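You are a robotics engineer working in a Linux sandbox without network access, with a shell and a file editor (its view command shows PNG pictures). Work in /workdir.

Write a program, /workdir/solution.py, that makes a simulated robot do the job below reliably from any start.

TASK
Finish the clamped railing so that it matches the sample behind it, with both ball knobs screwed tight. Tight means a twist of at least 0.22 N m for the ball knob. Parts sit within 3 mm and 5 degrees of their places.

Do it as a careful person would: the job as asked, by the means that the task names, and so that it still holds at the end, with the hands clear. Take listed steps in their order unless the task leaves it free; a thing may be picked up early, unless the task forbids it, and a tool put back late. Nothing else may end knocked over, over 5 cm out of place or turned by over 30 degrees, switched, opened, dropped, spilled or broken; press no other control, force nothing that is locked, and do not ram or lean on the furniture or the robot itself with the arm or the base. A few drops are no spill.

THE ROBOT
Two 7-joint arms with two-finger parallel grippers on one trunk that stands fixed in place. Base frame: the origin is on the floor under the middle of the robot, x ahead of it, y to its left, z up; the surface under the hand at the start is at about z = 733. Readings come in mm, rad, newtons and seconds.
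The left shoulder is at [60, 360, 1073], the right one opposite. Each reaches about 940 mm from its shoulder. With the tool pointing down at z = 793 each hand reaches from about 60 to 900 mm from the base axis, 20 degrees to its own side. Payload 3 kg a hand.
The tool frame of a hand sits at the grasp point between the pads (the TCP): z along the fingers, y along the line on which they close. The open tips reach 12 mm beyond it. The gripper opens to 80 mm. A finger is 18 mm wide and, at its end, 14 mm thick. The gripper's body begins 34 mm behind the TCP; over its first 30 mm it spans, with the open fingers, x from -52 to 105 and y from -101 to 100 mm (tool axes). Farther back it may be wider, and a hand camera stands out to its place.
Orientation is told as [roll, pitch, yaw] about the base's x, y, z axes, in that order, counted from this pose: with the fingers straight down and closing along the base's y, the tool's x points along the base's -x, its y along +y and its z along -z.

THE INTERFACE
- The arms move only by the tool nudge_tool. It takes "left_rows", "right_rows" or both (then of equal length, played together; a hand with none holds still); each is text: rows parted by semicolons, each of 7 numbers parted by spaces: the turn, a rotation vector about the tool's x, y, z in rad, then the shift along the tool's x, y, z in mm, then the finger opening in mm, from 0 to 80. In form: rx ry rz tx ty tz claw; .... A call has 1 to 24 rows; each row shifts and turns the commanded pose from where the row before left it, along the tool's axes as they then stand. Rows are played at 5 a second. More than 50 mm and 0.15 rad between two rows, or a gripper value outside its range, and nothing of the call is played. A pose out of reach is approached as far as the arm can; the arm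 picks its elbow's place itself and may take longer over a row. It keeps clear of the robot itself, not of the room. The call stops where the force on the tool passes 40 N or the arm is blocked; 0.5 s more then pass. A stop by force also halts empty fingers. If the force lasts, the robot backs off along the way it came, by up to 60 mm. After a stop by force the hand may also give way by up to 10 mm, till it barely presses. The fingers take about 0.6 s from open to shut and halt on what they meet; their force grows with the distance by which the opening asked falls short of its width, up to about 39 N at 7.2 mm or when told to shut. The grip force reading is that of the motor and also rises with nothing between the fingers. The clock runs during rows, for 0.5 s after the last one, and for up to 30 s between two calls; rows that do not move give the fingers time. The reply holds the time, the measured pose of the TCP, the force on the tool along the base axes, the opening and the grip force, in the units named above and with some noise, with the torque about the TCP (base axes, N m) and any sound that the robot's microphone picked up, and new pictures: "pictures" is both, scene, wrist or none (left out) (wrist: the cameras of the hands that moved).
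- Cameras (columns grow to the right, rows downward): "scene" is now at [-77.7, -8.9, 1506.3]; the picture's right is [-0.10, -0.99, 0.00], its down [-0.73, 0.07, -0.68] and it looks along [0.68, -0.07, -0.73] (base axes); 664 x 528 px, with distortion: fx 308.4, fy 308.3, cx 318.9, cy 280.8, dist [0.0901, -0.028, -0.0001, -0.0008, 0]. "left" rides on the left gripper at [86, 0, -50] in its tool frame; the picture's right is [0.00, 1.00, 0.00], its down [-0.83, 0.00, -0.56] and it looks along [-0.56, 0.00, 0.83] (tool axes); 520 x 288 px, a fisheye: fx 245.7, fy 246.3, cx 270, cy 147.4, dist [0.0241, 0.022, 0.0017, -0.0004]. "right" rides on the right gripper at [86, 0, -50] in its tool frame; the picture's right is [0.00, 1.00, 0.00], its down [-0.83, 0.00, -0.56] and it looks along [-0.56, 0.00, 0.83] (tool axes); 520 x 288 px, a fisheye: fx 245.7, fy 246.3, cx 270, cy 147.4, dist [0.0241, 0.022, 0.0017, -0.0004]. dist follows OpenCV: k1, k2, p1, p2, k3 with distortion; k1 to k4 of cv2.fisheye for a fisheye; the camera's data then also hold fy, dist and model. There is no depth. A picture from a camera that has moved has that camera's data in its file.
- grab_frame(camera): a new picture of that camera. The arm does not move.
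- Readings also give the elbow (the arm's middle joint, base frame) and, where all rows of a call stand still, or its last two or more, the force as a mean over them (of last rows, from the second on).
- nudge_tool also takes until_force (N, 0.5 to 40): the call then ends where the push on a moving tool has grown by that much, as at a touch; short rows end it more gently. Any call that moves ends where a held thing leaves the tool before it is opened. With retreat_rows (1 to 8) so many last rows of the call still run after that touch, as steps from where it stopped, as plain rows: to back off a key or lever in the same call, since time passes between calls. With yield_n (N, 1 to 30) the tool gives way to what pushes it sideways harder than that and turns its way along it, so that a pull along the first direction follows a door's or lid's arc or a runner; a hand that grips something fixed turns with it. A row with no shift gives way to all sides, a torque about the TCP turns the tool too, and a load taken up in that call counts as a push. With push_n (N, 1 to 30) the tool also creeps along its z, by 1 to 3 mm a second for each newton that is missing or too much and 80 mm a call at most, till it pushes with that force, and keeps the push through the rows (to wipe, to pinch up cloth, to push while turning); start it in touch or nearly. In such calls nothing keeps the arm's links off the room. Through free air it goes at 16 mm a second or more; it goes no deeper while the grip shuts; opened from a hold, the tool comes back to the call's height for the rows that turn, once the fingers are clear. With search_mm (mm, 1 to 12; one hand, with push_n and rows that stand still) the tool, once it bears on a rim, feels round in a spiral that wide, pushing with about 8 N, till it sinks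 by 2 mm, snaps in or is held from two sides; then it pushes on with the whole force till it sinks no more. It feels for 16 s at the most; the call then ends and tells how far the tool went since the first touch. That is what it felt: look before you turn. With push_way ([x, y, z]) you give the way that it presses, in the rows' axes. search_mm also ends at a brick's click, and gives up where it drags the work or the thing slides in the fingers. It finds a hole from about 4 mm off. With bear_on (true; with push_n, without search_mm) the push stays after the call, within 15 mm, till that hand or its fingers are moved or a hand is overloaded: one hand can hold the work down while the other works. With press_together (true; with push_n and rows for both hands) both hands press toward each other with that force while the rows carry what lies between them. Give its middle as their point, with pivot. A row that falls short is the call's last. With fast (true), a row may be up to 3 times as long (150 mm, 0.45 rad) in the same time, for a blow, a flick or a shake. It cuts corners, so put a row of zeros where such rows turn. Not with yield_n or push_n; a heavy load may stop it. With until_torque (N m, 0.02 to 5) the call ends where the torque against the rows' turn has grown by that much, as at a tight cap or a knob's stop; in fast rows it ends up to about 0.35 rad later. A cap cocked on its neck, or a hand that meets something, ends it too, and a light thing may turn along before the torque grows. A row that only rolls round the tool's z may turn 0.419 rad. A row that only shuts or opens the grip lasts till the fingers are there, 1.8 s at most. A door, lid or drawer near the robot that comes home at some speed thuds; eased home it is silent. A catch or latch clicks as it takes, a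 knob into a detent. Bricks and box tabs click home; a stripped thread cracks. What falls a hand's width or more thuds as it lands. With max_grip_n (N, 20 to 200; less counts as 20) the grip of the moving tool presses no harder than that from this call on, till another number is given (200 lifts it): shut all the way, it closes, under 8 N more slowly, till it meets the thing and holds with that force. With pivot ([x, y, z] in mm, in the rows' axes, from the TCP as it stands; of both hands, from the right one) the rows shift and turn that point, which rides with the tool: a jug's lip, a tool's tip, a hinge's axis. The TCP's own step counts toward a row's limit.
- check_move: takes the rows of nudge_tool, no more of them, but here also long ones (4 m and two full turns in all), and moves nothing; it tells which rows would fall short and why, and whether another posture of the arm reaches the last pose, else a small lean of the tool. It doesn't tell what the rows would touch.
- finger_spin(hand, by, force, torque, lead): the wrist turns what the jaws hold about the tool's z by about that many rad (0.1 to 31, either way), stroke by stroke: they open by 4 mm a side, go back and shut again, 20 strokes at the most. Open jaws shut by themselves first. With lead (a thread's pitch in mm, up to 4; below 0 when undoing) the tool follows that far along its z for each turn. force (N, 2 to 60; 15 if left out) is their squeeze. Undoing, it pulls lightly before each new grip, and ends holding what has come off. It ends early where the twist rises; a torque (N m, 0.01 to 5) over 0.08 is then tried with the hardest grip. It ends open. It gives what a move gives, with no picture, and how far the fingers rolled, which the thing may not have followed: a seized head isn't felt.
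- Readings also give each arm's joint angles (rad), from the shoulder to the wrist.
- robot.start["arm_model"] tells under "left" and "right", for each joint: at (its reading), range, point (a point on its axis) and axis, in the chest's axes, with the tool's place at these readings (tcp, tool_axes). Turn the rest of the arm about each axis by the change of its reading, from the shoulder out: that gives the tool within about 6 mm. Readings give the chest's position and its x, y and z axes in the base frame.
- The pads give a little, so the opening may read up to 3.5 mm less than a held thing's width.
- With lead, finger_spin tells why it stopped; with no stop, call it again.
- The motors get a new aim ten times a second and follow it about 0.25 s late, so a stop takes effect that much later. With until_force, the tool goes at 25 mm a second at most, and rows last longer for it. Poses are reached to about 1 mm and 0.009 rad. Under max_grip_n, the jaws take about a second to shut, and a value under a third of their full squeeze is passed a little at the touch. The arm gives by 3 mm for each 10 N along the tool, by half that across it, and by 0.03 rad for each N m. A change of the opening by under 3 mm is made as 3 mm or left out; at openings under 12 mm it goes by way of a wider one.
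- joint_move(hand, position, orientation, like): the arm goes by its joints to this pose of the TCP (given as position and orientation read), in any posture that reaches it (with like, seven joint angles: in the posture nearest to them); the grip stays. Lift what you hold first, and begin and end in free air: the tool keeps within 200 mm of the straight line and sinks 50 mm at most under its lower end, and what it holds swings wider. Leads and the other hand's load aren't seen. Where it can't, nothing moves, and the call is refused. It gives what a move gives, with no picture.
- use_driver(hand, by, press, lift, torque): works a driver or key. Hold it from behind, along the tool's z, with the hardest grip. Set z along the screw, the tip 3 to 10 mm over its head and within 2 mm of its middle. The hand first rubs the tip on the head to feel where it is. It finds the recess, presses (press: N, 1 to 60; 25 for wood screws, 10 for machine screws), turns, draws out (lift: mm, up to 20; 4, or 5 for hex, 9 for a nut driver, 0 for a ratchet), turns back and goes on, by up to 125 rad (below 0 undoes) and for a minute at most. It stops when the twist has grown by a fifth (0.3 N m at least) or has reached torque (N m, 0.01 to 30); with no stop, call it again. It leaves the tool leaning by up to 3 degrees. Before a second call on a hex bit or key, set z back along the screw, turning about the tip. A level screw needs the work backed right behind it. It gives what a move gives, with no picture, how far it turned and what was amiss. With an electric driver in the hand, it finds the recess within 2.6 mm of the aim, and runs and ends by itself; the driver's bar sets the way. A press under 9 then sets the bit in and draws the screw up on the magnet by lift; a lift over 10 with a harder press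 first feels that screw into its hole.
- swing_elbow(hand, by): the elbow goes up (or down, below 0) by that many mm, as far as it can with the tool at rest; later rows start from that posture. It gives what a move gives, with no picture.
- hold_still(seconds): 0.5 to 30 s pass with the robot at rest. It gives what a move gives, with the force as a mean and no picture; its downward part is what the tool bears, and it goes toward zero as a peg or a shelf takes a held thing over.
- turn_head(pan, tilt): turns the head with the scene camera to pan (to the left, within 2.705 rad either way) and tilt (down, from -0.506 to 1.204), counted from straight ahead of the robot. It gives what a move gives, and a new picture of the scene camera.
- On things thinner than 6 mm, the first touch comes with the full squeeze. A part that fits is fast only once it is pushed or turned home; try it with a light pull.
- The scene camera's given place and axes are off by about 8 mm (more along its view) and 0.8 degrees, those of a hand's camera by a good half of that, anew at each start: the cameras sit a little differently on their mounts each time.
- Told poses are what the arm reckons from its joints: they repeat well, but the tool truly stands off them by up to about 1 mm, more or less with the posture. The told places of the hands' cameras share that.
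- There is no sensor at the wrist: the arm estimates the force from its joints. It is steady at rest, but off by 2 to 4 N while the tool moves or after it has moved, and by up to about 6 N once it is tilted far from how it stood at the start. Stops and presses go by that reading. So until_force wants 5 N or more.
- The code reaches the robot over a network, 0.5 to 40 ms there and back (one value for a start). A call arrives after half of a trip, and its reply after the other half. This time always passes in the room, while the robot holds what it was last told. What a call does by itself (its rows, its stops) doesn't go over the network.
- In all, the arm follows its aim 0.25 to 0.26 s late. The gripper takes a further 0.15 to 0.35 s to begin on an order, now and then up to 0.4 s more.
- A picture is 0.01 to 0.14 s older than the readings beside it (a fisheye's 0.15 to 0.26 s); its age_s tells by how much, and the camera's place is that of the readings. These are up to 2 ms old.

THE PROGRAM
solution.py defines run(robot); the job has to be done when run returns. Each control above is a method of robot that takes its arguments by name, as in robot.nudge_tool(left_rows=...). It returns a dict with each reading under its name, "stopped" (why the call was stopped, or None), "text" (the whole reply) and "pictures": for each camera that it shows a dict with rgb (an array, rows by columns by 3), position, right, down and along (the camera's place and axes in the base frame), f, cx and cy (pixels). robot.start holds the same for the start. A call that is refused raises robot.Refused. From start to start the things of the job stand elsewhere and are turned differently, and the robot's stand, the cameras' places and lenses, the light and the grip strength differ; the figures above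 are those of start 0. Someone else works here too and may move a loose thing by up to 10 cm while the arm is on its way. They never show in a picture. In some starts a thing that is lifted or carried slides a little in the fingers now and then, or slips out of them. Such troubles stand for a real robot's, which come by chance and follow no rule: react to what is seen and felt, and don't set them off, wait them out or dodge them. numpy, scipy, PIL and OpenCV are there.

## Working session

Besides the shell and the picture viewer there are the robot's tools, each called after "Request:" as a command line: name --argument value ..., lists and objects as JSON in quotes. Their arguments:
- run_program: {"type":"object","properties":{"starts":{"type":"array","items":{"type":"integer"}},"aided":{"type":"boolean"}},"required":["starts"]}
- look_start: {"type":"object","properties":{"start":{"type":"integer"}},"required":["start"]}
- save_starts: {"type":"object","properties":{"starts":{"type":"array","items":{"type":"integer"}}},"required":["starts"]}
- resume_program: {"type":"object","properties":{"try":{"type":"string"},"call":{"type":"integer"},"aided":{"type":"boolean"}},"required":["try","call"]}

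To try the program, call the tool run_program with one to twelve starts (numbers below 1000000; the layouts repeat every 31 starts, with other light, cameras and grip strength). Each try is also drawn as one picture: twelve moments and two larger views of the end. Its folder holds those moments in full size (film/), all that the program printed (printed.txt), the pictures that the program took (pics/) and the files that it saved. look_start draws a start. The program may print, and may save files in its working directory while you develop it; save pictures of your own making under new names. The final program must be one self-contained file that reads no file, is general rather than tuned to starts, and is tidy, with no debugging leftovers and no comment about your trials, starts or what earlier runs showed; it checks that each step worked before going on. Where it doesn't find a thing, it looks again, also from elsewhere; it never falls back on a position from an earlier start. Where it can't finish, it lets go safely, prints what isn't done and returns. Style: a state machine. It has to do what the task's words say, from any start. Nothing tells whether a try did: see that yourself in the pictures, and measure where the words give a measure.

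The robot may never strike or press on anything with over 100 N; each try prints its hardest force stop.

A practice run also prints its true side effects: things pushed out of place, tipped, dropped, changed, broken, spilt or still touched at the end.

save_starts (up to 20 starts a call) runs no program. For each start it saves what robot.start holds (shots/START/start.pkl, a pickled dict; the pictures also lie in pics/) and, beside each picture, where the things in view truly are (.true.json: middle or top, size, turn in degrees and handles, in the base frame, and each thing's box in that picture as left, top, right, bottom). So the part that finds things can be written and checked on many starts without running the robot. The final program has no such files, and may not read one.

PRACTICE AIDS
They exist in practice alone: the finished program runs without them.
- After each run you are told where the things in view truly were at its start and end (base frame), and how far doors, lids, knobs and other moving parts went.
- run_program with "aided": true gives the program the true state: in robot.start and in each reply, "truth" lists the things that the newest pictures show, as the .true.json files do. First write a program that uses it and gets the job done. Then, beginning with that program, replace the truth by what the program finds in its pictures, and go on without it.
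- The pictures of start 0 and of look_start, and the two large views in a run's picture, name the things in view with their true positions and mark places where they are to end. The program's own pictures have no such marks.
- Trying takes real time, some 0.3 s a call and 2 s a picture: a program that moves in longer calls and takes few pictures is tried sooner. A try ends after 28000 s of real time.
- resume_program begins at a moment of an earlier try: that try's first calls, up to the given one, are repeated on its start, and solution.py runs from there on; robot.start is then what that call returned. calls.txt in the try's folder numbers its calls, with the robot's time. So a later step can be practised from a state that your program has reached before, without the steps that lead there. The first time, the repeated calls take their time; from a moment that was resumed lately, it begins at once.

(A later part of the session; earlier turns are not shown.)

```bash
    def screw(self):
        """Turns the knob down its stud till the twist has twice reached the mark."""
        rig, part, seat, hand = self.rig, self.step.part, self.step.seat, self.step.hold.hand
        seat.part, part.pose, self.held = part, self.scene.frame @ seat.local, None
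        marks = 0
        for _ in range(10):
            reply = rig.call("finger_spin", hand=hand, by=14, force=15, torque=self.TIGHT_TWIST, lead=self.THREAD_PITCH)
            rig.settle_aim(hand, rig.tool(hand))
            rig.openings[hand] = rig.width(hand)
            marks = marks + 1 if "torque asked" in (reply["stopped"] or "") else 0
            if marks == 2:
                break
        self.let_go()
        self.confirm(seat, part)
        if marks < 2:
            raise Setback("the ball knob does not come tight")
        seat.tight = True
        return self.choose

    def return_to_knob(self):
        """Takes a hand back to a knob that is on its stud but not known to be tight."""
        scene, rig = self.scene, self.rig
        seat = next(seat for seat in scene.seats if seat.shape is KNOB and seat.part and not seat.tight)
        for hold in self.planner.holds(KNOB, seat.part.pose, scene.terrain(seat.part), fitting_grips(seat)):
            if rig.reaches(hold.hand, approach_stops(hold.tool), scene.terrain()):
                self.step = Step(seat.part, hold, seat)
                high, _, tool = approach_stops(hold.tool)
                rig.travel(hold.hand, high, scene.terrain(), opening=hold.opening)
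                if rig.glide(hold.hand, tool, until_force=10):
                    raise Setback("the fingers met something beside the ball knob")
                return self.screw
        raise Setback("there is no way back to the ball knob")

    # ------------------------------------------------------------ ending

    def inspect(self):
        print("The railing is finished and both ball knobs are tight.")
        return None

    def recover(self, setback):
        """Backs the hand off; lays down what it still holds, or lets go of it as low as it can."""
        print(f"Setback: {setback}.")
        self.setbacks += 1
        if not self.scene.seats:
            return self.study if self.setbacks < 3 else self.give_up
        return self.back_off

    def back_off(self):
        rig, step = self.rig, self.step
        if step:
            hand = step.hold.hand
            if self.held is not None and rig.holding(hand):
                step.part.troubles += 1
                if step.part.troubles < 3:
                    rig.glide(hand, shifted(rig.aims[hand], 40 * UP), until_force=20)
                    if self.helper:
                        rig.park(self.helper, self.scene.terrain())
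                    step.seat = self.helper = None
                    self.measure([rig.look(hand)])
                    return self.carry
                rig.glide(hand, shifted(rig.aims[hand], -400 * UP), until_force=8)
            self.step = self.held = None
            rig.grip(hand, max(rig.width(hand) + 10, 30))
            high, near, _ = approach_stops(rig.aims[hand])
            rig.glide(hand, near, until_force=20) or rig.glide(hand, high, until_force=20)
        return self.survey if self.setbacks < self.MOST_SETBACKS else self.give_up

    def give_up(self):
        seats = self.scene.seats
        left = [f"a {seat.shape.name} is not in its place" for seat in seats if not seat.part]
        left += ["a ball knob is not tight" for seat in seats if seat.shape is KNOB and seat.part and not seat.tight]
        print("Not done: " + ("; ".join(left) if seats else "the frame and the sample were not made out") + ".")
        try:
            self.scene.park()
        except Setback as setback:
            print(f"The hands are not both clear: {setback}.")
        return None


def run(robot):
    job = Job(robot)
    state = job.study
    while state:
        try:
            state = state()
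        except Setback as setback:
            state = job.recover(setback)
E
python3 - <<'E'
p='/workdir/dev/src/02_shapes.py'; s=open(p).read()
s=s.replace("    laid: bool = False\n","    laid: bool = False\n    troubles: int = 0\n")
open(p,'w').write(s)
p='/workdir/dev/src/08_scene.py'; s=open(p).read()
a=s.index('    def terrain('); b=s.index('    def park')
s=s[:a]+'''    def guards(self):
        """Wherever something may stand that has not been found yet."""
        if self.frame is None:
            return [guard((350, -800, TABLE), (1150, 800, TABLE + 320))]
        zones = [((-450, -400, -36), (450, -120, 290)), ((-700, -120, -36), (700, 400, 30)),
                 ((-700, -120, -36), (-250, 400, 160)), ((250, -120, -36), (700, 400, 160))]
        return [guard(*zone, self.frame) for zone in zones if not self.surveyed]

    def terrain(self, but=None, extra=()):
        return Terrain(self.things(but) + self.guards() + list(extra))

'''+s[b:]
open(p,'w').write(s)
p='/workdir/dev/src/10_job.py'; s=open(p).read()
s=s.replace('''        things = self.scene.things()
        terrain = Terrain(things + [Thing(shape, at)] + ([] if self.scene.surveyed else self.scene.guards()))
        boxes = joined(solids(things), hand_boxes(rig.tool(hand), 40))
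''','''        terrain = self.scene.terrain(extra=[Thing(shape, at)])
        boxes = joined(solids(self.scene.things(self.step.part)), hand_boxes(rig.tool(hand), 40))
''')
open(p,'w').write(s)
p='/workdir/dev/src/09_tactics.py'; s=open(p).read()
s=s.replace("return Terrain(self.scene.things(part) + [Thing(s.shape, self.scene.frame @ s.local) for s in seats if not s.part])","return self.scene.terrain(part, [Thing(s.shape, self.scene.frame @ s.local) for s in seats if not s.part])")
s=s.replace('''    def fits(self, part, seat, grips=None, hands=HANDS):''','''    def fits(self, part, seat):''')
s=s.replace('''        earlier = [s for s in self.scene.seats[:self.scene.seats.index(seat)] if s.stage < seat.stage]
        return self.planner.holds(seat.shape, self.scene.frame @ seat.local, self.later_terrain(part, earlier),
                                  grips or fitting_grips(seat), hands, either_way=bool(grips))
''','''        terrain = self.later_terrain(part, [other for other in self.scene.seats if other.stage < seat.stage])
        return self.planner.holds(seat.shape, self.scene.frame @ seat.local, terrain, fitting_grips(seat))
''')
open(p,'w').write(s)
p='/workdir/dev/src/06_grips.py'; s=open(p).read()
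a=s.index('    def holds(self'); b=s.index('    def best_at')
s=s[:a]+'''    def holds(self, shape, at, terrain, grips=None, hands=HANDS, each=1):
        """The best hold or holds of each hand with each grip on a part at a pose, best first."""
        starts = at @ np.array(SAME_POSES.get(shape, [pose()]))
        starts = spun_level(starts) if shape.round else starts
        grips = GRIPS[shape] if grips is None else grips
        poses = np.array([((starts @ grip.skew)[:, None] @ spins(shape, at)).reshape(-1, 4, 4) for grip in grips])
        tools = off_table(poses @ np.array([grip.tool for grip in grips])[:, None])
        ease, opening = np.swapaxes([self.ease(t, grip.span, terrain) for t, grip in zip(tools, grips)], 0, 1)
        holds = []
        for hand in hands:
            scores = self.rate(hand, tools.reshape(-1, 4, 4), ease.ravel(), terrain, 35).reshape(ease.shape)
            holds += [Hold(hand, grip, poses[g, k], tools[g, k], opening[g, k], scores[g, k] + grip.merit)
                      for g, grip in enumerate(grips) for k in np.argsort(-scores[g])[:each] if scores[g, k] > -np.inf]
        return sorted(holds, key=lambda hold: -hold.score)

'''+s[b:]
open(p,'w').write(s)
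p='/workdir/dev/src/10_job.py'; s=open(p).read()
s=s.replace('''        def goes_to(holds, lift):
            for hold in holds:
''','''        def goes_to(goal, lift, tries):
            for hold in self.planner.holds(shape, goal, terrain, [grip], [hand], tries):
''')
s=s.replace('''goes_to(self.planner.each_hold(shape, self.scene.frame @ step.seat.local, terrain, grip, hand),
                                 step.seat.entry + self.HOVER):''','''goes_to(self.scene.frame @ step.seat.local, step.seat.entry + self.HOVER, 12):''')
s=s.replace("goes_to(self.planner.each_hold(shape, spot, terrain, grip, hand)[:2], 30)","goes_to(spot, 30, 2)")
open(p,'w').write(s)
E
cat > tail_log.py <<'E'
import pickle as _pk, time as _tm
np.set_printoptions(suppress=True,linewidth=200,precision=1)
_LOG=[]; _V=[]; _J={}
def _log(*a):
    t=_J['job'].rig.readings.get('time_s',0) if 'job' in _J else 0
    with open('log.txt','a') as f: f.write(f"[{t:.0f}s c{_J.get('calls',0)}] "+' '.join(str(x) for x in a)+'\n')
def _gs(h): return f"{h.hand[0]}({h.grip.along},{np.degrees(h.grip.pitch):.0f},k{np.degrees(turn_vector(axes(h.grip.skew))[0]):.0f})o{h.opening:.0f}s{h.score:.1f}"
_NAMES={FRAME:'FRAME',SAMPLE:'SAMPLE',VASE:'VASE',BOBBIN:'BOBBIN',KNOB:'KNOB',RAIL:'RAIL',LONG_RACK:'LONG_RACK',SHORT_RACK:'SHORT_RACK'}
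_call=Rig.call
def _call2(self,control,**a):
    _J['calls']=_J.get('calls',0)+1
    r=_call(self,control,**a)
    if r.get('stopped') or control=='finger_spin' or r.get('sound') or r.get('sounds'):
        h=a.get('hand') or ('left' if 'left_rows' in a else 'right')
        _log('   ',control,h,{k:v for k,v in a.items() if 'rows' not in k and k!='hand'},'->',r.get('stopped'),np.array(r[h+'_position']),'F',np.array(r[h+'_contact_force']),'w',r[h+'_gripper_width'],r.get('fingers rolled',''),r.get('sound',''),r.get('sounds',''))
    return r
Rig.call=_call2
_view=Rig.view
def _view2(self,name,picture):
    v=_view(self,name,picture); v.index=len(_V)
    _V.append((name,{k:x for k,x in picture.items() if k!='rgb'},cv2.imencode('.png',np.asarray(picture['rgb']))[1],v.told,v.robot_boxes)); return v
Rig.view=_view2
_FITS=[]
_fit=fit_shape
def fit_shape(shape,guess,views,boxes,prior,*a,**k):
    f=_fit(shape,guess,views,boxes,prior,*a,**k)
    import sys; who=sys._getframe(1).f_code.co_name
    if who in('refit','measure','confirm','frame_in','calibrate'):
        _FITS.append((_NAMES[shape],guess,f.pose,[v.index for v in views],boxes))
        _log(f'      fit#{len(_FITS)-1}',who,_NAMES[shape],[v.index for v in views],f'sup {f.support:.2f} n {f.count} err {f.error:.1f} moved',place(f.pose)-place(guess),f'{apart(shape,f.pose,guess):.1f}')
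    return f
_gone=Scene.gone
def _gone2(self,thing,views):
    g=_gone(self,thing,views)
    if g: _FITS.append((_NAMES[thing.shape],thing.pose,thing.pose,[v.index for v in views],solids(self.things(thing)))); _log(f'      GONE fit#{len(_FITS)-1}',thing.shape.name,place(thing.pose),[v.index for v in views])
    return g
Scene.gone=_gone2
_lower=Job.lower
def _lower2(self,*a):
    r=_lower(self,*a); _log('    lower ->',round(r,1)); return r
Job.lower=_lower2
def run(robot):
    job=_J['job']=Job(robot); state=job.study; states=[]
    try:
        while state:
            n=state.__name__; st=job.step; t0=_tm.process_time()
            _log(n.upper(),*((st.part.shape.name,place(st.part.pose),_gs(st.hold),'seat' if st.seat else '',st.stroke if st.stroke is not None else '') if st and n in('pick','roll','fit','lay_down') else ()))
            sc=job.scene; states.append((n,_J.get('calls',0),sc.frame,[(_NAMES[t.shape],t.pose) for t in sc.fixtures],[(_NAMES[t.shape],t.pose,t.laid) for t in sc.loose],[(s.part is not None,s.tight) for s in sc.seats],{k:x for k,x in job.rig.readings.items() if k not in('pictures','text')}))
            try: state=state()
            except Setback as e: _log('SETBACK',e); state=job.recover(e)
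            if _tm.process_time()-t0>15: _log(f'    cpu {_tm.process_time()-t0:.0f}')
    finally:
        _pk.dump({'views':_V,'fits':_FITS,'states':states,'cams':{n:(c.white,c.offset) for n,c in job.rig.cameras.items()},'start':robot.start},open('dump.pkl','wb'))
E
cat >> S.py <<'E'
class Dump:
    def __init__(s,run):
        f=sorted(glob.glob(f'/workdir/runs/*{run}/dump.pkl'))[-1]; s.d=pickle.load(open(f,'rb')); s.cams={}
        for n,(w,o) in s.d['cams'].items(): c=s.cams[n]=Camera(np.ones(6),w); c.adjust(o)
    def view(s,k):
        n,p,png,told,b=s.d['views'][k]; return View(dict(p,rgb=cv2.imdecode(png,1)),told,s.cams[n],b)
    def fit(s,k):
        n,g,p,vs,b=s.d['fits'][k]; return getattr(sol_dev,n),g,p,[s.view(i) for i in vs],b
    def show(s,*ks,sc=1.8,crop=None,guess=False):
        ims=[]
        for k in ks:
            sh,g,p,vs,b=s.fit(k); ims+=[overlay(v,[(sh,g if guess else p)],b,sc=sc,crop=crop) for v in vs]
        sheet(ims)
    def job(s,k):
        n,c,F,fx,lo,se,r=s.d['states'][k]; j=Job(type('R',(),{'start':s.d['start']})); j.rig.readings.update(r); j.rig.aims={h:j.rig.tool(h) for h in HANDS}
        sc=j.scene; sc.frame=F; sc.surveyed=True; sc.fixtures=[Thing(getattr(sol_dev,n),p) for n,p in fx]; sc.loose=[Thing(getattr(sol_dev,n),p,l) for n,p,l in lo]
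        sc.seats=railing_seats([(VASE,True),(BOBBIN,True)]*2+[(VASE,True)])
        for seat,(f,t) in zip(sc.seats,se): seat.part=Thing(seat.shape,F@seat.local) if f else None; seat.tight=t
        return j
def offline_job(s):
    j=Job(type('R',(),{'start':start(s)})); th=found(s); sc=j.scene; sc.frame=th[0].pose; sc.surveyed=True
    sc.fixtures=[t for t in th if t.shape in(FRAME,SAMPLE,LONG_RACK,SHORT_RACK)]; sc.loose=[t for t in th if t not in sc.fixtures]
    sc.seats=railing_seats([(VASE,True),(BOBBIN,True)]*2+[(VASE,True)]); return j
def teleport(j,h,tool,q=None):
    r=j.rig; q=r.arms[h].solve(tool[None])[0][0] if q is None else q
    r.readings.update({h+'_position':place(tool),h+'_orientation':Rotation.from_matrix(axes(tool)@TOOL_DOWN).as_euler('xyz'),h+'_joint angles':q}); r.aims[h]=tool
E
sed -i 's/e{h.ease:.0f}s/o{h.opening:.0f}s/' S.py
cat > t18.py <<'E'
# offline dry run of the whole plan (no physics)
from S import *
def dry(s):
    j=offline_job(s); sc,rig=j.scene,j.rig; out=[]; t0=time.time()
    def travel(hand,goal,terrain,load=None,opening=None):
        p=rig.route(hand,goal,terrain,load,opening)
        if p is None: return False
        teleport(j,hand,goal,rig.arms[hand].follow(rig.joints(hand),p)[-1]); return True
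    rig.travel=travel
    for it in range(25):
        for h in HANDS: teleport(j,h,rig.rest_pose(h)); rig.readings[h+'_gripper_width']=80
        if not sc.open_seats(): out.append('DONE'); break
        T=sc.terrain(); step=next((st for st in j.tactics.steps() if rig.reaches(st.hold.hand,approach_stops(st.hold.tool),T)),None)
        if step is None: out.append('STUCK'); break
        j.step=step; h=step.hold; tag=step.part.shape.name[:2]+gs(h)
        if step.stroke is not None: step.part.pose=shifted(step.part.pose,step.stroke/2); out.append(f'ROLL{np.linalg.norm(step.stroke)/2:.0f}'+tag); continue
        travel(h.hand,approach_stops(h.tool)[0],T); sc.loose.remove(step.part); j.held=inverse(h.tool)@h.part_pose; rig.readings[h.hand+'_gripper_width']=h.grip.width-1
        want=step.seat
        try: n=j.carry().__name__
        except Setback as e: out.append(tag+'!!'+str(e)); break
        if n=='fit': step.seat.part=step.part; step.part.pose=sc.frame@step.seat.local; out.append((tag if h.score<1 or step.hold.score<0.5 else tag[:3])+(f'>{step.hold.score:.1f}' if step.hold.score<0.5 else '>'))
        else: step.part.pose=step.hold.part_pose; step.part.laid=True; sc.loose.append(step.part); out.append((tag if h.score<1 else tag[:3])+('_NOSEAT' if want else '_'))
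    print(s,' '.join(out),f'{time.time()-t0:.0f}s',flush=True)
for s in map(int,sys.argv[1:]): dry(s)
E
export OMP_NUM_THREADS=1 OPENBLAS_NUM_THREADS=1; python3 t18.py 0 3
```

```text
0 brr(-71,0,k40)o80s0.5_ brl> brl> brl_ brl> ter> ter> tor> bar> bar> DONE 12s
3 brl> brl_ brr> ter> ter> STUCK 36s
```

```bash
cd /workdir; ls; ls dev dev/src; wc -l dev/src/*
```

```text
dev
pics
runs
shots
solution.py
start0
dev:
S.py
a.png
b.png
build.py
cam0.py
col.py
col2.py
d0.npy
kin0.py
lib0.py
m0.png
m1.png
m1.py
mont.py
src
t1.py
t10.py
t11.py
t12.py
t13.py
t14.py
t15.py
t16.py
t17.py
t18.py
t2.py
t3.py
t4.py
t5.py
t6.py
t7.py
t8.py
t9.py
tail_collect.py
tail_hand.py
tail_log.py
tail_survey.py
tile.py

dev/src:
01_base.py
02_shapes.py
03_view.py
04_find.py
05_arm.py
06_grips.py
07_rig.py
08_scene.py
09_tactics.py
10_job.py
    95 dev/src/01_base.py
   206 dev/src/02_shapes.py
   252 dev/src/03_view.py
   212 dev/src/04_find.py
   198 dev/src/05_arm.py
   241 dev/src/06_grips.py
   196 dev/src/07_rig.py
   143 dev/src/08_scene.py
   105 dev/src/09_tactics.py
   353 dev/src/10_job.py
  2001 total
```

```bash
cd /workdir/dev; cat src/01_base.py src/02_shapes.py
```

```text
"""Finish a clamped railing so that it matches the sample behind it.

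The robot finds the frame, calibrates its cameras on it, reads the order of the balusters from the
sample and finds the loose parts. Each part is then picked and taken to its place. A part that no
grip takes there directly is first laid down where one does. Lengths are mm, angles rad, and poses
4 x 4 matrices in the base frame.
"""
import itertools
from dataclasses import dataclass, field, replace

import cv2
import numpy as np
from scipy.spatial import ConvexHull
from scipy.spatial.transform import Rotation

HANDS = ("left", "right")
TABLE = 733.0
UP = np.array([0.0, 0.0, 1.0])
TOOL_DOWN = np.diag([-1.0, 1.0, -1.0])


class Setback(Exception):
    """A step did not work; the job goes on from a new look at the table."""


def other_hand(hand):
    return HANDS[hand == "left"]


# ---------------------------------------------------------------- geometry

def unit(v):
    return v / (np.linalg.norm(v, axis=-1, keepdims=True) + 1e-12)


def turn(vector):
    vector = np.asarray(vector, float)
    return Rotation.from_rotvec(vector.reshape(-1, 3)).as_matrix().reshape(vector.shape + (3,))


def turn_vector(matrix):
    return Rotation.from_matrix(matrix.reshape(-1, 3, 3)).as_rotvec().reshape(matrix.shape[:-1])


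def yawed(angle):
    return turn(np.multiply.outer(angle, UP))


def wrapped(angle):
    return (angle + np.pi) % (2 * np.pi) - np.pi


def angle_between(a, b):
    return np.arctan2(np.linalg.norm(np.cross(a, b), axis=-1), np.sum(a * b, axis=-1))


def shortest_turn(a, b):
    """The rotation vector that takes direction a to direction b."""
    return unit(np.cross(a, b)) * angle_between(a, b)[..., None]


def pose(position=(0, 0, 0), rotation=np.eye(3)):
    position = np.asarray(position, float)
    out = np.zeros(np.broadcast_shapes(position.shape[:-1], rotation.shape[:-2]) + (4, 4))
    out[..., :3, :3], out[..., :3, 3], out[..., 3, 3] = rotation, position, 1
    return out


def place(poses):
    return poses[..., :3, 3]


def axes(poses):
    return poses[..., :3, :3]


def inverse(poses):
    return np.linalg.inv(poses)


def shifted(poses, offset):
    return pose(place(poses) + offset, axes(poses))


def carried(poses, points):
    """Points given in the axes of one or many poses, in the outer frame."""
    return points @ np.swapaxes(axes(poses), -1, -2) + place(poses)[..., None, :]


def grid(*ranges):
    return np.stack(np.meshgrid(*ranges, indexing="ij"), -1).reshape(-1, len(ranges)).astype(float)


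def ramp(value, low, high):
    return np.clip((value - low) / (high - low), 0, 1)
# ---------------------------------------------------------------- shapes of the things

class Piece:
    """A convex solid of one colour, with points along its edges and the two faces that meet there."""

    def __init__(self, corners, colour, spacing):
        self.corners, self.colour = corners, colour
        self.low, self.high = corners.min(0), corners.max(0)
        hull = ConvexHull(corners)
        self.planes = np.unique(hull.equations.round(5), axis=0)
        rows = []
        for face, (normal, others) in enumerate(zip(hull.equations[:, :3], hull.neighbors)):
            for side, other in enumerate(others):
                if other > face and normal @ hull.equations[other, :3] < 0.9999:
                    a, b = corners[np.delete(hull.simplices[face], side)]
                    count = max(1, round(np.linalg.norm(b - a) / spacing))
                    for share in (np.arange(count) + 0.5) / count:
                        rows.append([a + share * (b - a), unit(b - a), normal, hull.equations[other, :3]])
        self.edges = np.array(rows)


def block(low, high, colour, spacing=6.0):
    return Piece(grid(*zip(low, high)), colour, spacing)


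def turned(profile, colour, x=0.0, z=0.0):
    """A solid of revolution about the z axis from (height, radius) pairs."""
    ring = np.linspace(0, 2 * np.pi, 20, endpoint=False)
    corners = [[x + 1.006 * r * np.cos(a), 1.006 * r * np.sin(a), z + s] for s, r in profile for a in ring]
    return Piece(np.array(corners), colour, 3.5)


def mirrored(profile):
    return [(-s, r) for s, r in profile]


class Shape:
    """A union of convex pieces; holes are (x, y, z, radius) in faces that look along z."""

    def __init__(self, name, pieces, holes=(), round_=False):
        self.name, self.pieces, self.round = name, pieces, round_
        self.holes = np.array(holes, float).reshape(-1, 4)
        self.edges = np.concatenate([p.edges for p in pieces])
        self.edge_colours = np.concatenate([[p.colour] * len(p.edges) for p in pieces])
        points = np.concatenate([p.corners for p in pieces] + [self.edges[:, 0]])
        self.skin = points[np.unique(np.round(points / 5), axis=0, return_index=True)[1]]
        self.cloud = points[np.unique(np.round(points / 12), axis=0, return_index=True)[1]]
        self.middles = pose([(p.low + p.high) / 2 for p in pieces])
        self.halves = np.array([(p.high - p.low) / 2 for p in pieces])


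TENON = [(75, 7), (86, 7), (89, 4.5)]
COLLAR = [(61, 9), (67, 13), (75, 13)]


def baluster(name, colour, runs):
    ends = [turned(TENON, "pale"), turned(mirrored(TENON), "pale")]
    return Shape(name, ends + [turned(run, colour) for run in runs + [COLLAR, mirrored(COLLAR)]], round_=True)


VASE = baluster("brown baluster", "brown", [
    [(-61, 8.5), (-50, 13.5), (-40, 16), (-31, 17), (-15, 15), (0, 12.3), (15, 9.5)],
    [(15, 9.5), (30, 7.8)], [(30, 7.8), (47, 7)], [(47, 7), (56, 11.5), (61, 9)]])
BOBBIN_HALF = [[(16, 9), (22, 13), (28, 8)], [(28, 8), (55, 8), (61, 9)]]
BOBBIN = baluster("teal baluster", "teal", BOBBIN_HALF + [mirrored(run) for run in BOBBIN_HALF]
                  + [[(-16, 9), (-8, 14), (8, 14), (16, 9)]])
BALL = [(20 * np.sin(a), 20 * np.cos(a)) for a in np.radians(np.arange(-63, 82, 18))] + [(20, 0.5)]
KNOB = Shape("ball knob", [turned(BALL, "brown"), turned([(-28, 15), (-22, 15), (-17, 10)], "brown")], round_=True)
KNOB_BASE = 28.0

POST_X, SLOT_X = 178.0, 56.0 * np.arange(-2, 3)
FRAME_FOOT, POST_TOP, STUD_TOP = 36.0, 150.0, 188.0
RAIL = Shape("top rail", [block((-200, -23, -13), (200, 23, 13), "brown")],
             holes=[(x, 0, 13, 8.5) for x in (-POST_X, POST_X)])


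def frame_pieces():
    """Bottom rail and posts, with the origin in the mouth of the middle hole and x along the rail."""
    return [block((-200, -25, -FRAME_FOOT), (200, 25, 0), "brown")] + [
        block((x - 17, -17, 0), (x + 17, 17, POST_TOP), "brown") for x in (-POST_X, POST_X)]


FRAME = Shape("frame", frame_pieces() + [piece for x in (-POST_X, POST_X) for piece in (
    turned([(POST_TOP, 8), (171, 8), (174, 5.5)], "pale", x),
    turned([(174, 4), (STUD_TOP, 4)], "steel", x),
    block((x + np.sign(x) * 22 - 4, -28, -FRAME_FOOT), (x + np.sign(x) * 22 + 4, 28, -2), "steel"),
    block((x + np.sign(x) * 34 - 22, -32, -FRAME_FOOT), (x + np.sign(x) * 34 + 22, 32, 4 - FRAME_FOOT), "steel"))],
    holes=[(x, 0, 0, 7.2) for x in SLOT_X])
SAMPLE_FOOT = 94.0
SAMPLE = Shape("sample", frame_pieces() + [
    block((-200, -23, POST_TOP), (200, 23, 176), "brown"),
    block((-210, -50, -SAMPLE_FOOT), (210, 50, -FRAME_FOOT), "pale"),
    block((-130, -17, 0), (130, 17, POST_TOP), "other")]
    + [turned(BALL, "brown", x, 176 + KNOB_BASE) for x in (-POST_X, POST_X)])
LONG_RACK = Shape("rack", [block((-100, -20, -10), (100, 20, 10), "pale")])
SHORT_RACK = Shape("rack", [block((-65, -20, -10), (65, 20, 10), "pale")])


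@dataclass(eq=False)
class Thing:
    shape: Shape
    pose: np.ndarray
    laid: bool = False
    troubles: int = 0


LYING = {VASE: (16.0, -0.04), BOBBIN: (14.0, 0.0), KNOB: (20.0, 0.19)}
STANDING = {BOBBIN: 95.0, KNOB: KNOB_BASE, RAIL: 13.0, LONG_RACK: 10.0, SHORT_RACK: 10.0}


def resting(shape, x, y, yaw, lying):
    """Poses of a thing at rest on the table."""
    height, rise = LYING[shape] if lying else (STANDING[shape], 1.0)
    return pose(np.stack(np.broadcast_arrays(x, y, TABLE + height), -1), yawed(yaw) @ turn([0, -np.arccos(rise), 0]))


@dataclass(eq=False)
class Seat:
    """A part's place in the frame's axes, how high over it the part first touches, and when its turn comes."""
    shape: Shape
    local: np.ndarray
    entry: float
    stage: int
    part: Thing = None
    tight: bool = False


def railing_seats(pattern):
    """The seats for a pattern of (shape, foot down), in the order of work: vases first, from the posts inward."""
    slots = sorted(zip(SLOT_X, pattern), key=lambda slot: (slot[1][0] is not VASE, -abs(slot[0])))
    return ([Seat(shape, pose([x, 0, 75], turn([0 if foot_down else np.pi, 0, 0])), 14, 0) for x, (shape, foot_down) in slots]
            + [Seat(RAIL, pose([0, 0, POST_TOP + 13]), STUD_TOP - POST_TOP, 1)]
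            + [Seat(KNOB, pose([x, 0, POST_TOP + 26 + KNOB_BASE]), 12, 2) for x in (-POST_X, POST_X)])


def aligning(shape, at, goal):
    """The least rigid motion that brings a part to a pose; a round part may end spun about its axis."""
    spin = shortest_turn(at[:3, 2], goal[:3, 2]) if shape.round else turn_vector(axes(goal) @ axes(at).T)
    return pose(place(goal), turn(spin)) @ pose(-place(at))


def apart(shape, at, goal):
    """The farthest that any point of a part is from where it would be at another pose."""
    points = carried(at, shape.cloud)
    return np.linalg.norm(carried(aligning(shape, at, goal), points) - points, axis=1).max()


def solids(things):
    """The boxes round the pieces of some things, as poses and half sizes."""
    return (np.concatenate([t.pose @ t.shape.middles for t in things] + [np.zeros((0, 4, 4))]),
            np.concatenate([t.shape.halves for t in things] + [np.zeros((0, 3))]))


def joined(*boxes):
    return tuple(np.concatenate(part) for part in zip(*boxes))


def hidden(eyes, points, boxes, margin=1.0):
    """Which lines of sight from the eyes to the points pass through one of the boxes."""
    eyes, points = np.broadcast_arrays(eyes, points)
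    back, half = inverse(boxes[0]), boxes[1][:, None] + margin
    start = carried(back, eyes.reshape(-1, 3))
    way = carried(back, points.reshape(-1, 3)) - start
    way[np.abs(way) < 1e-9] = 1e-9
    a, b = (-half - start) / way, (half - start) / way
    enter, leave = np.minimum(a, b).max(-1), np.maximum(a, b).min(-1)
    return ((enter < leave) & (enter < 1) & (leave > 0)).any(0).reshape(points.shape[:-1])


# ---------------------------------------------------------------- shape of a hand, in tool axes

HAND_CAMERA = pose([86, 0, -51], np.array([[0, 1, 0], [-0.827, 0, -0.562], [-0.562, 0, 0.827]]).T)
HAND_BODY = np.array([[(-32, -102, -100), (32, 102, -34)], [(-52, -16, -85), (-26, 16, -48)],
                      [(32, -14, -85), (106, 14, -34)], [(-48, -55, -165), (48, 55, -100)]], float)


def box_skin(low, high, spacing):
    points = grid(*[np.linspace(a, b, int(np.ceil((b - a) / spacing)) + 1) for a, b in zip(low, high)])
    return points[(np.isclose(points, low) | np.isclose(points, high))[:, :2].any(1) | np.isclose(points[:, 2], high[2])]


def tapered(points):
    """The housing narrows toward the fingers and toward its ends."""
    x, y, z = points.T
    return np.stack([x * (0.67 + ramp(-z, 34, 100) * (0.33 - 0.2 * (y / 102) ** 2)), y * (0.95 + 0.05 * ramp(-z, 34, 50)), z], 1)


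BODY_CLOUD = np.concatenate([tapered(box_skin(*HAND_BODY[0], 13))]
                            + [box_skin(low, high, step) for (low, high), step in zip(HAND_BODY[1:], (16, 15, 25))])


def finger_cloud(opening):
    rings = [(12, 9, 14), (2, 9, 14), (-8, 9.5, 16), (-20, 10, 21), (-34, 10.5, 26)]
    return np.array([[x * width, side * (opening / 2 + y * thick), z] for z, width, thick in rings
                     for x in (-1, 0, 1) for y in (0, 0.5, 1) for side in (-1, 1)])


def hand_cloud(opening):
    return np.concatenate([finger_cloud(opening), BODY_CLOUD])


def hand_boxes(tool, opening):
    """What a hand hides from a camera: the fingers and the body."""
    middles = [(0, side * (opening / 2 + y), z) for side in (-1, 1) for y, z in ((7, 0), (14, -23))] + [(0, 0, -67)]
    halves = [(10, 8, 13), (11, 15, 11)] * 2 + [(32, 102, 33)]
    return tool @ pose(middles), np.array(halves, float)
```

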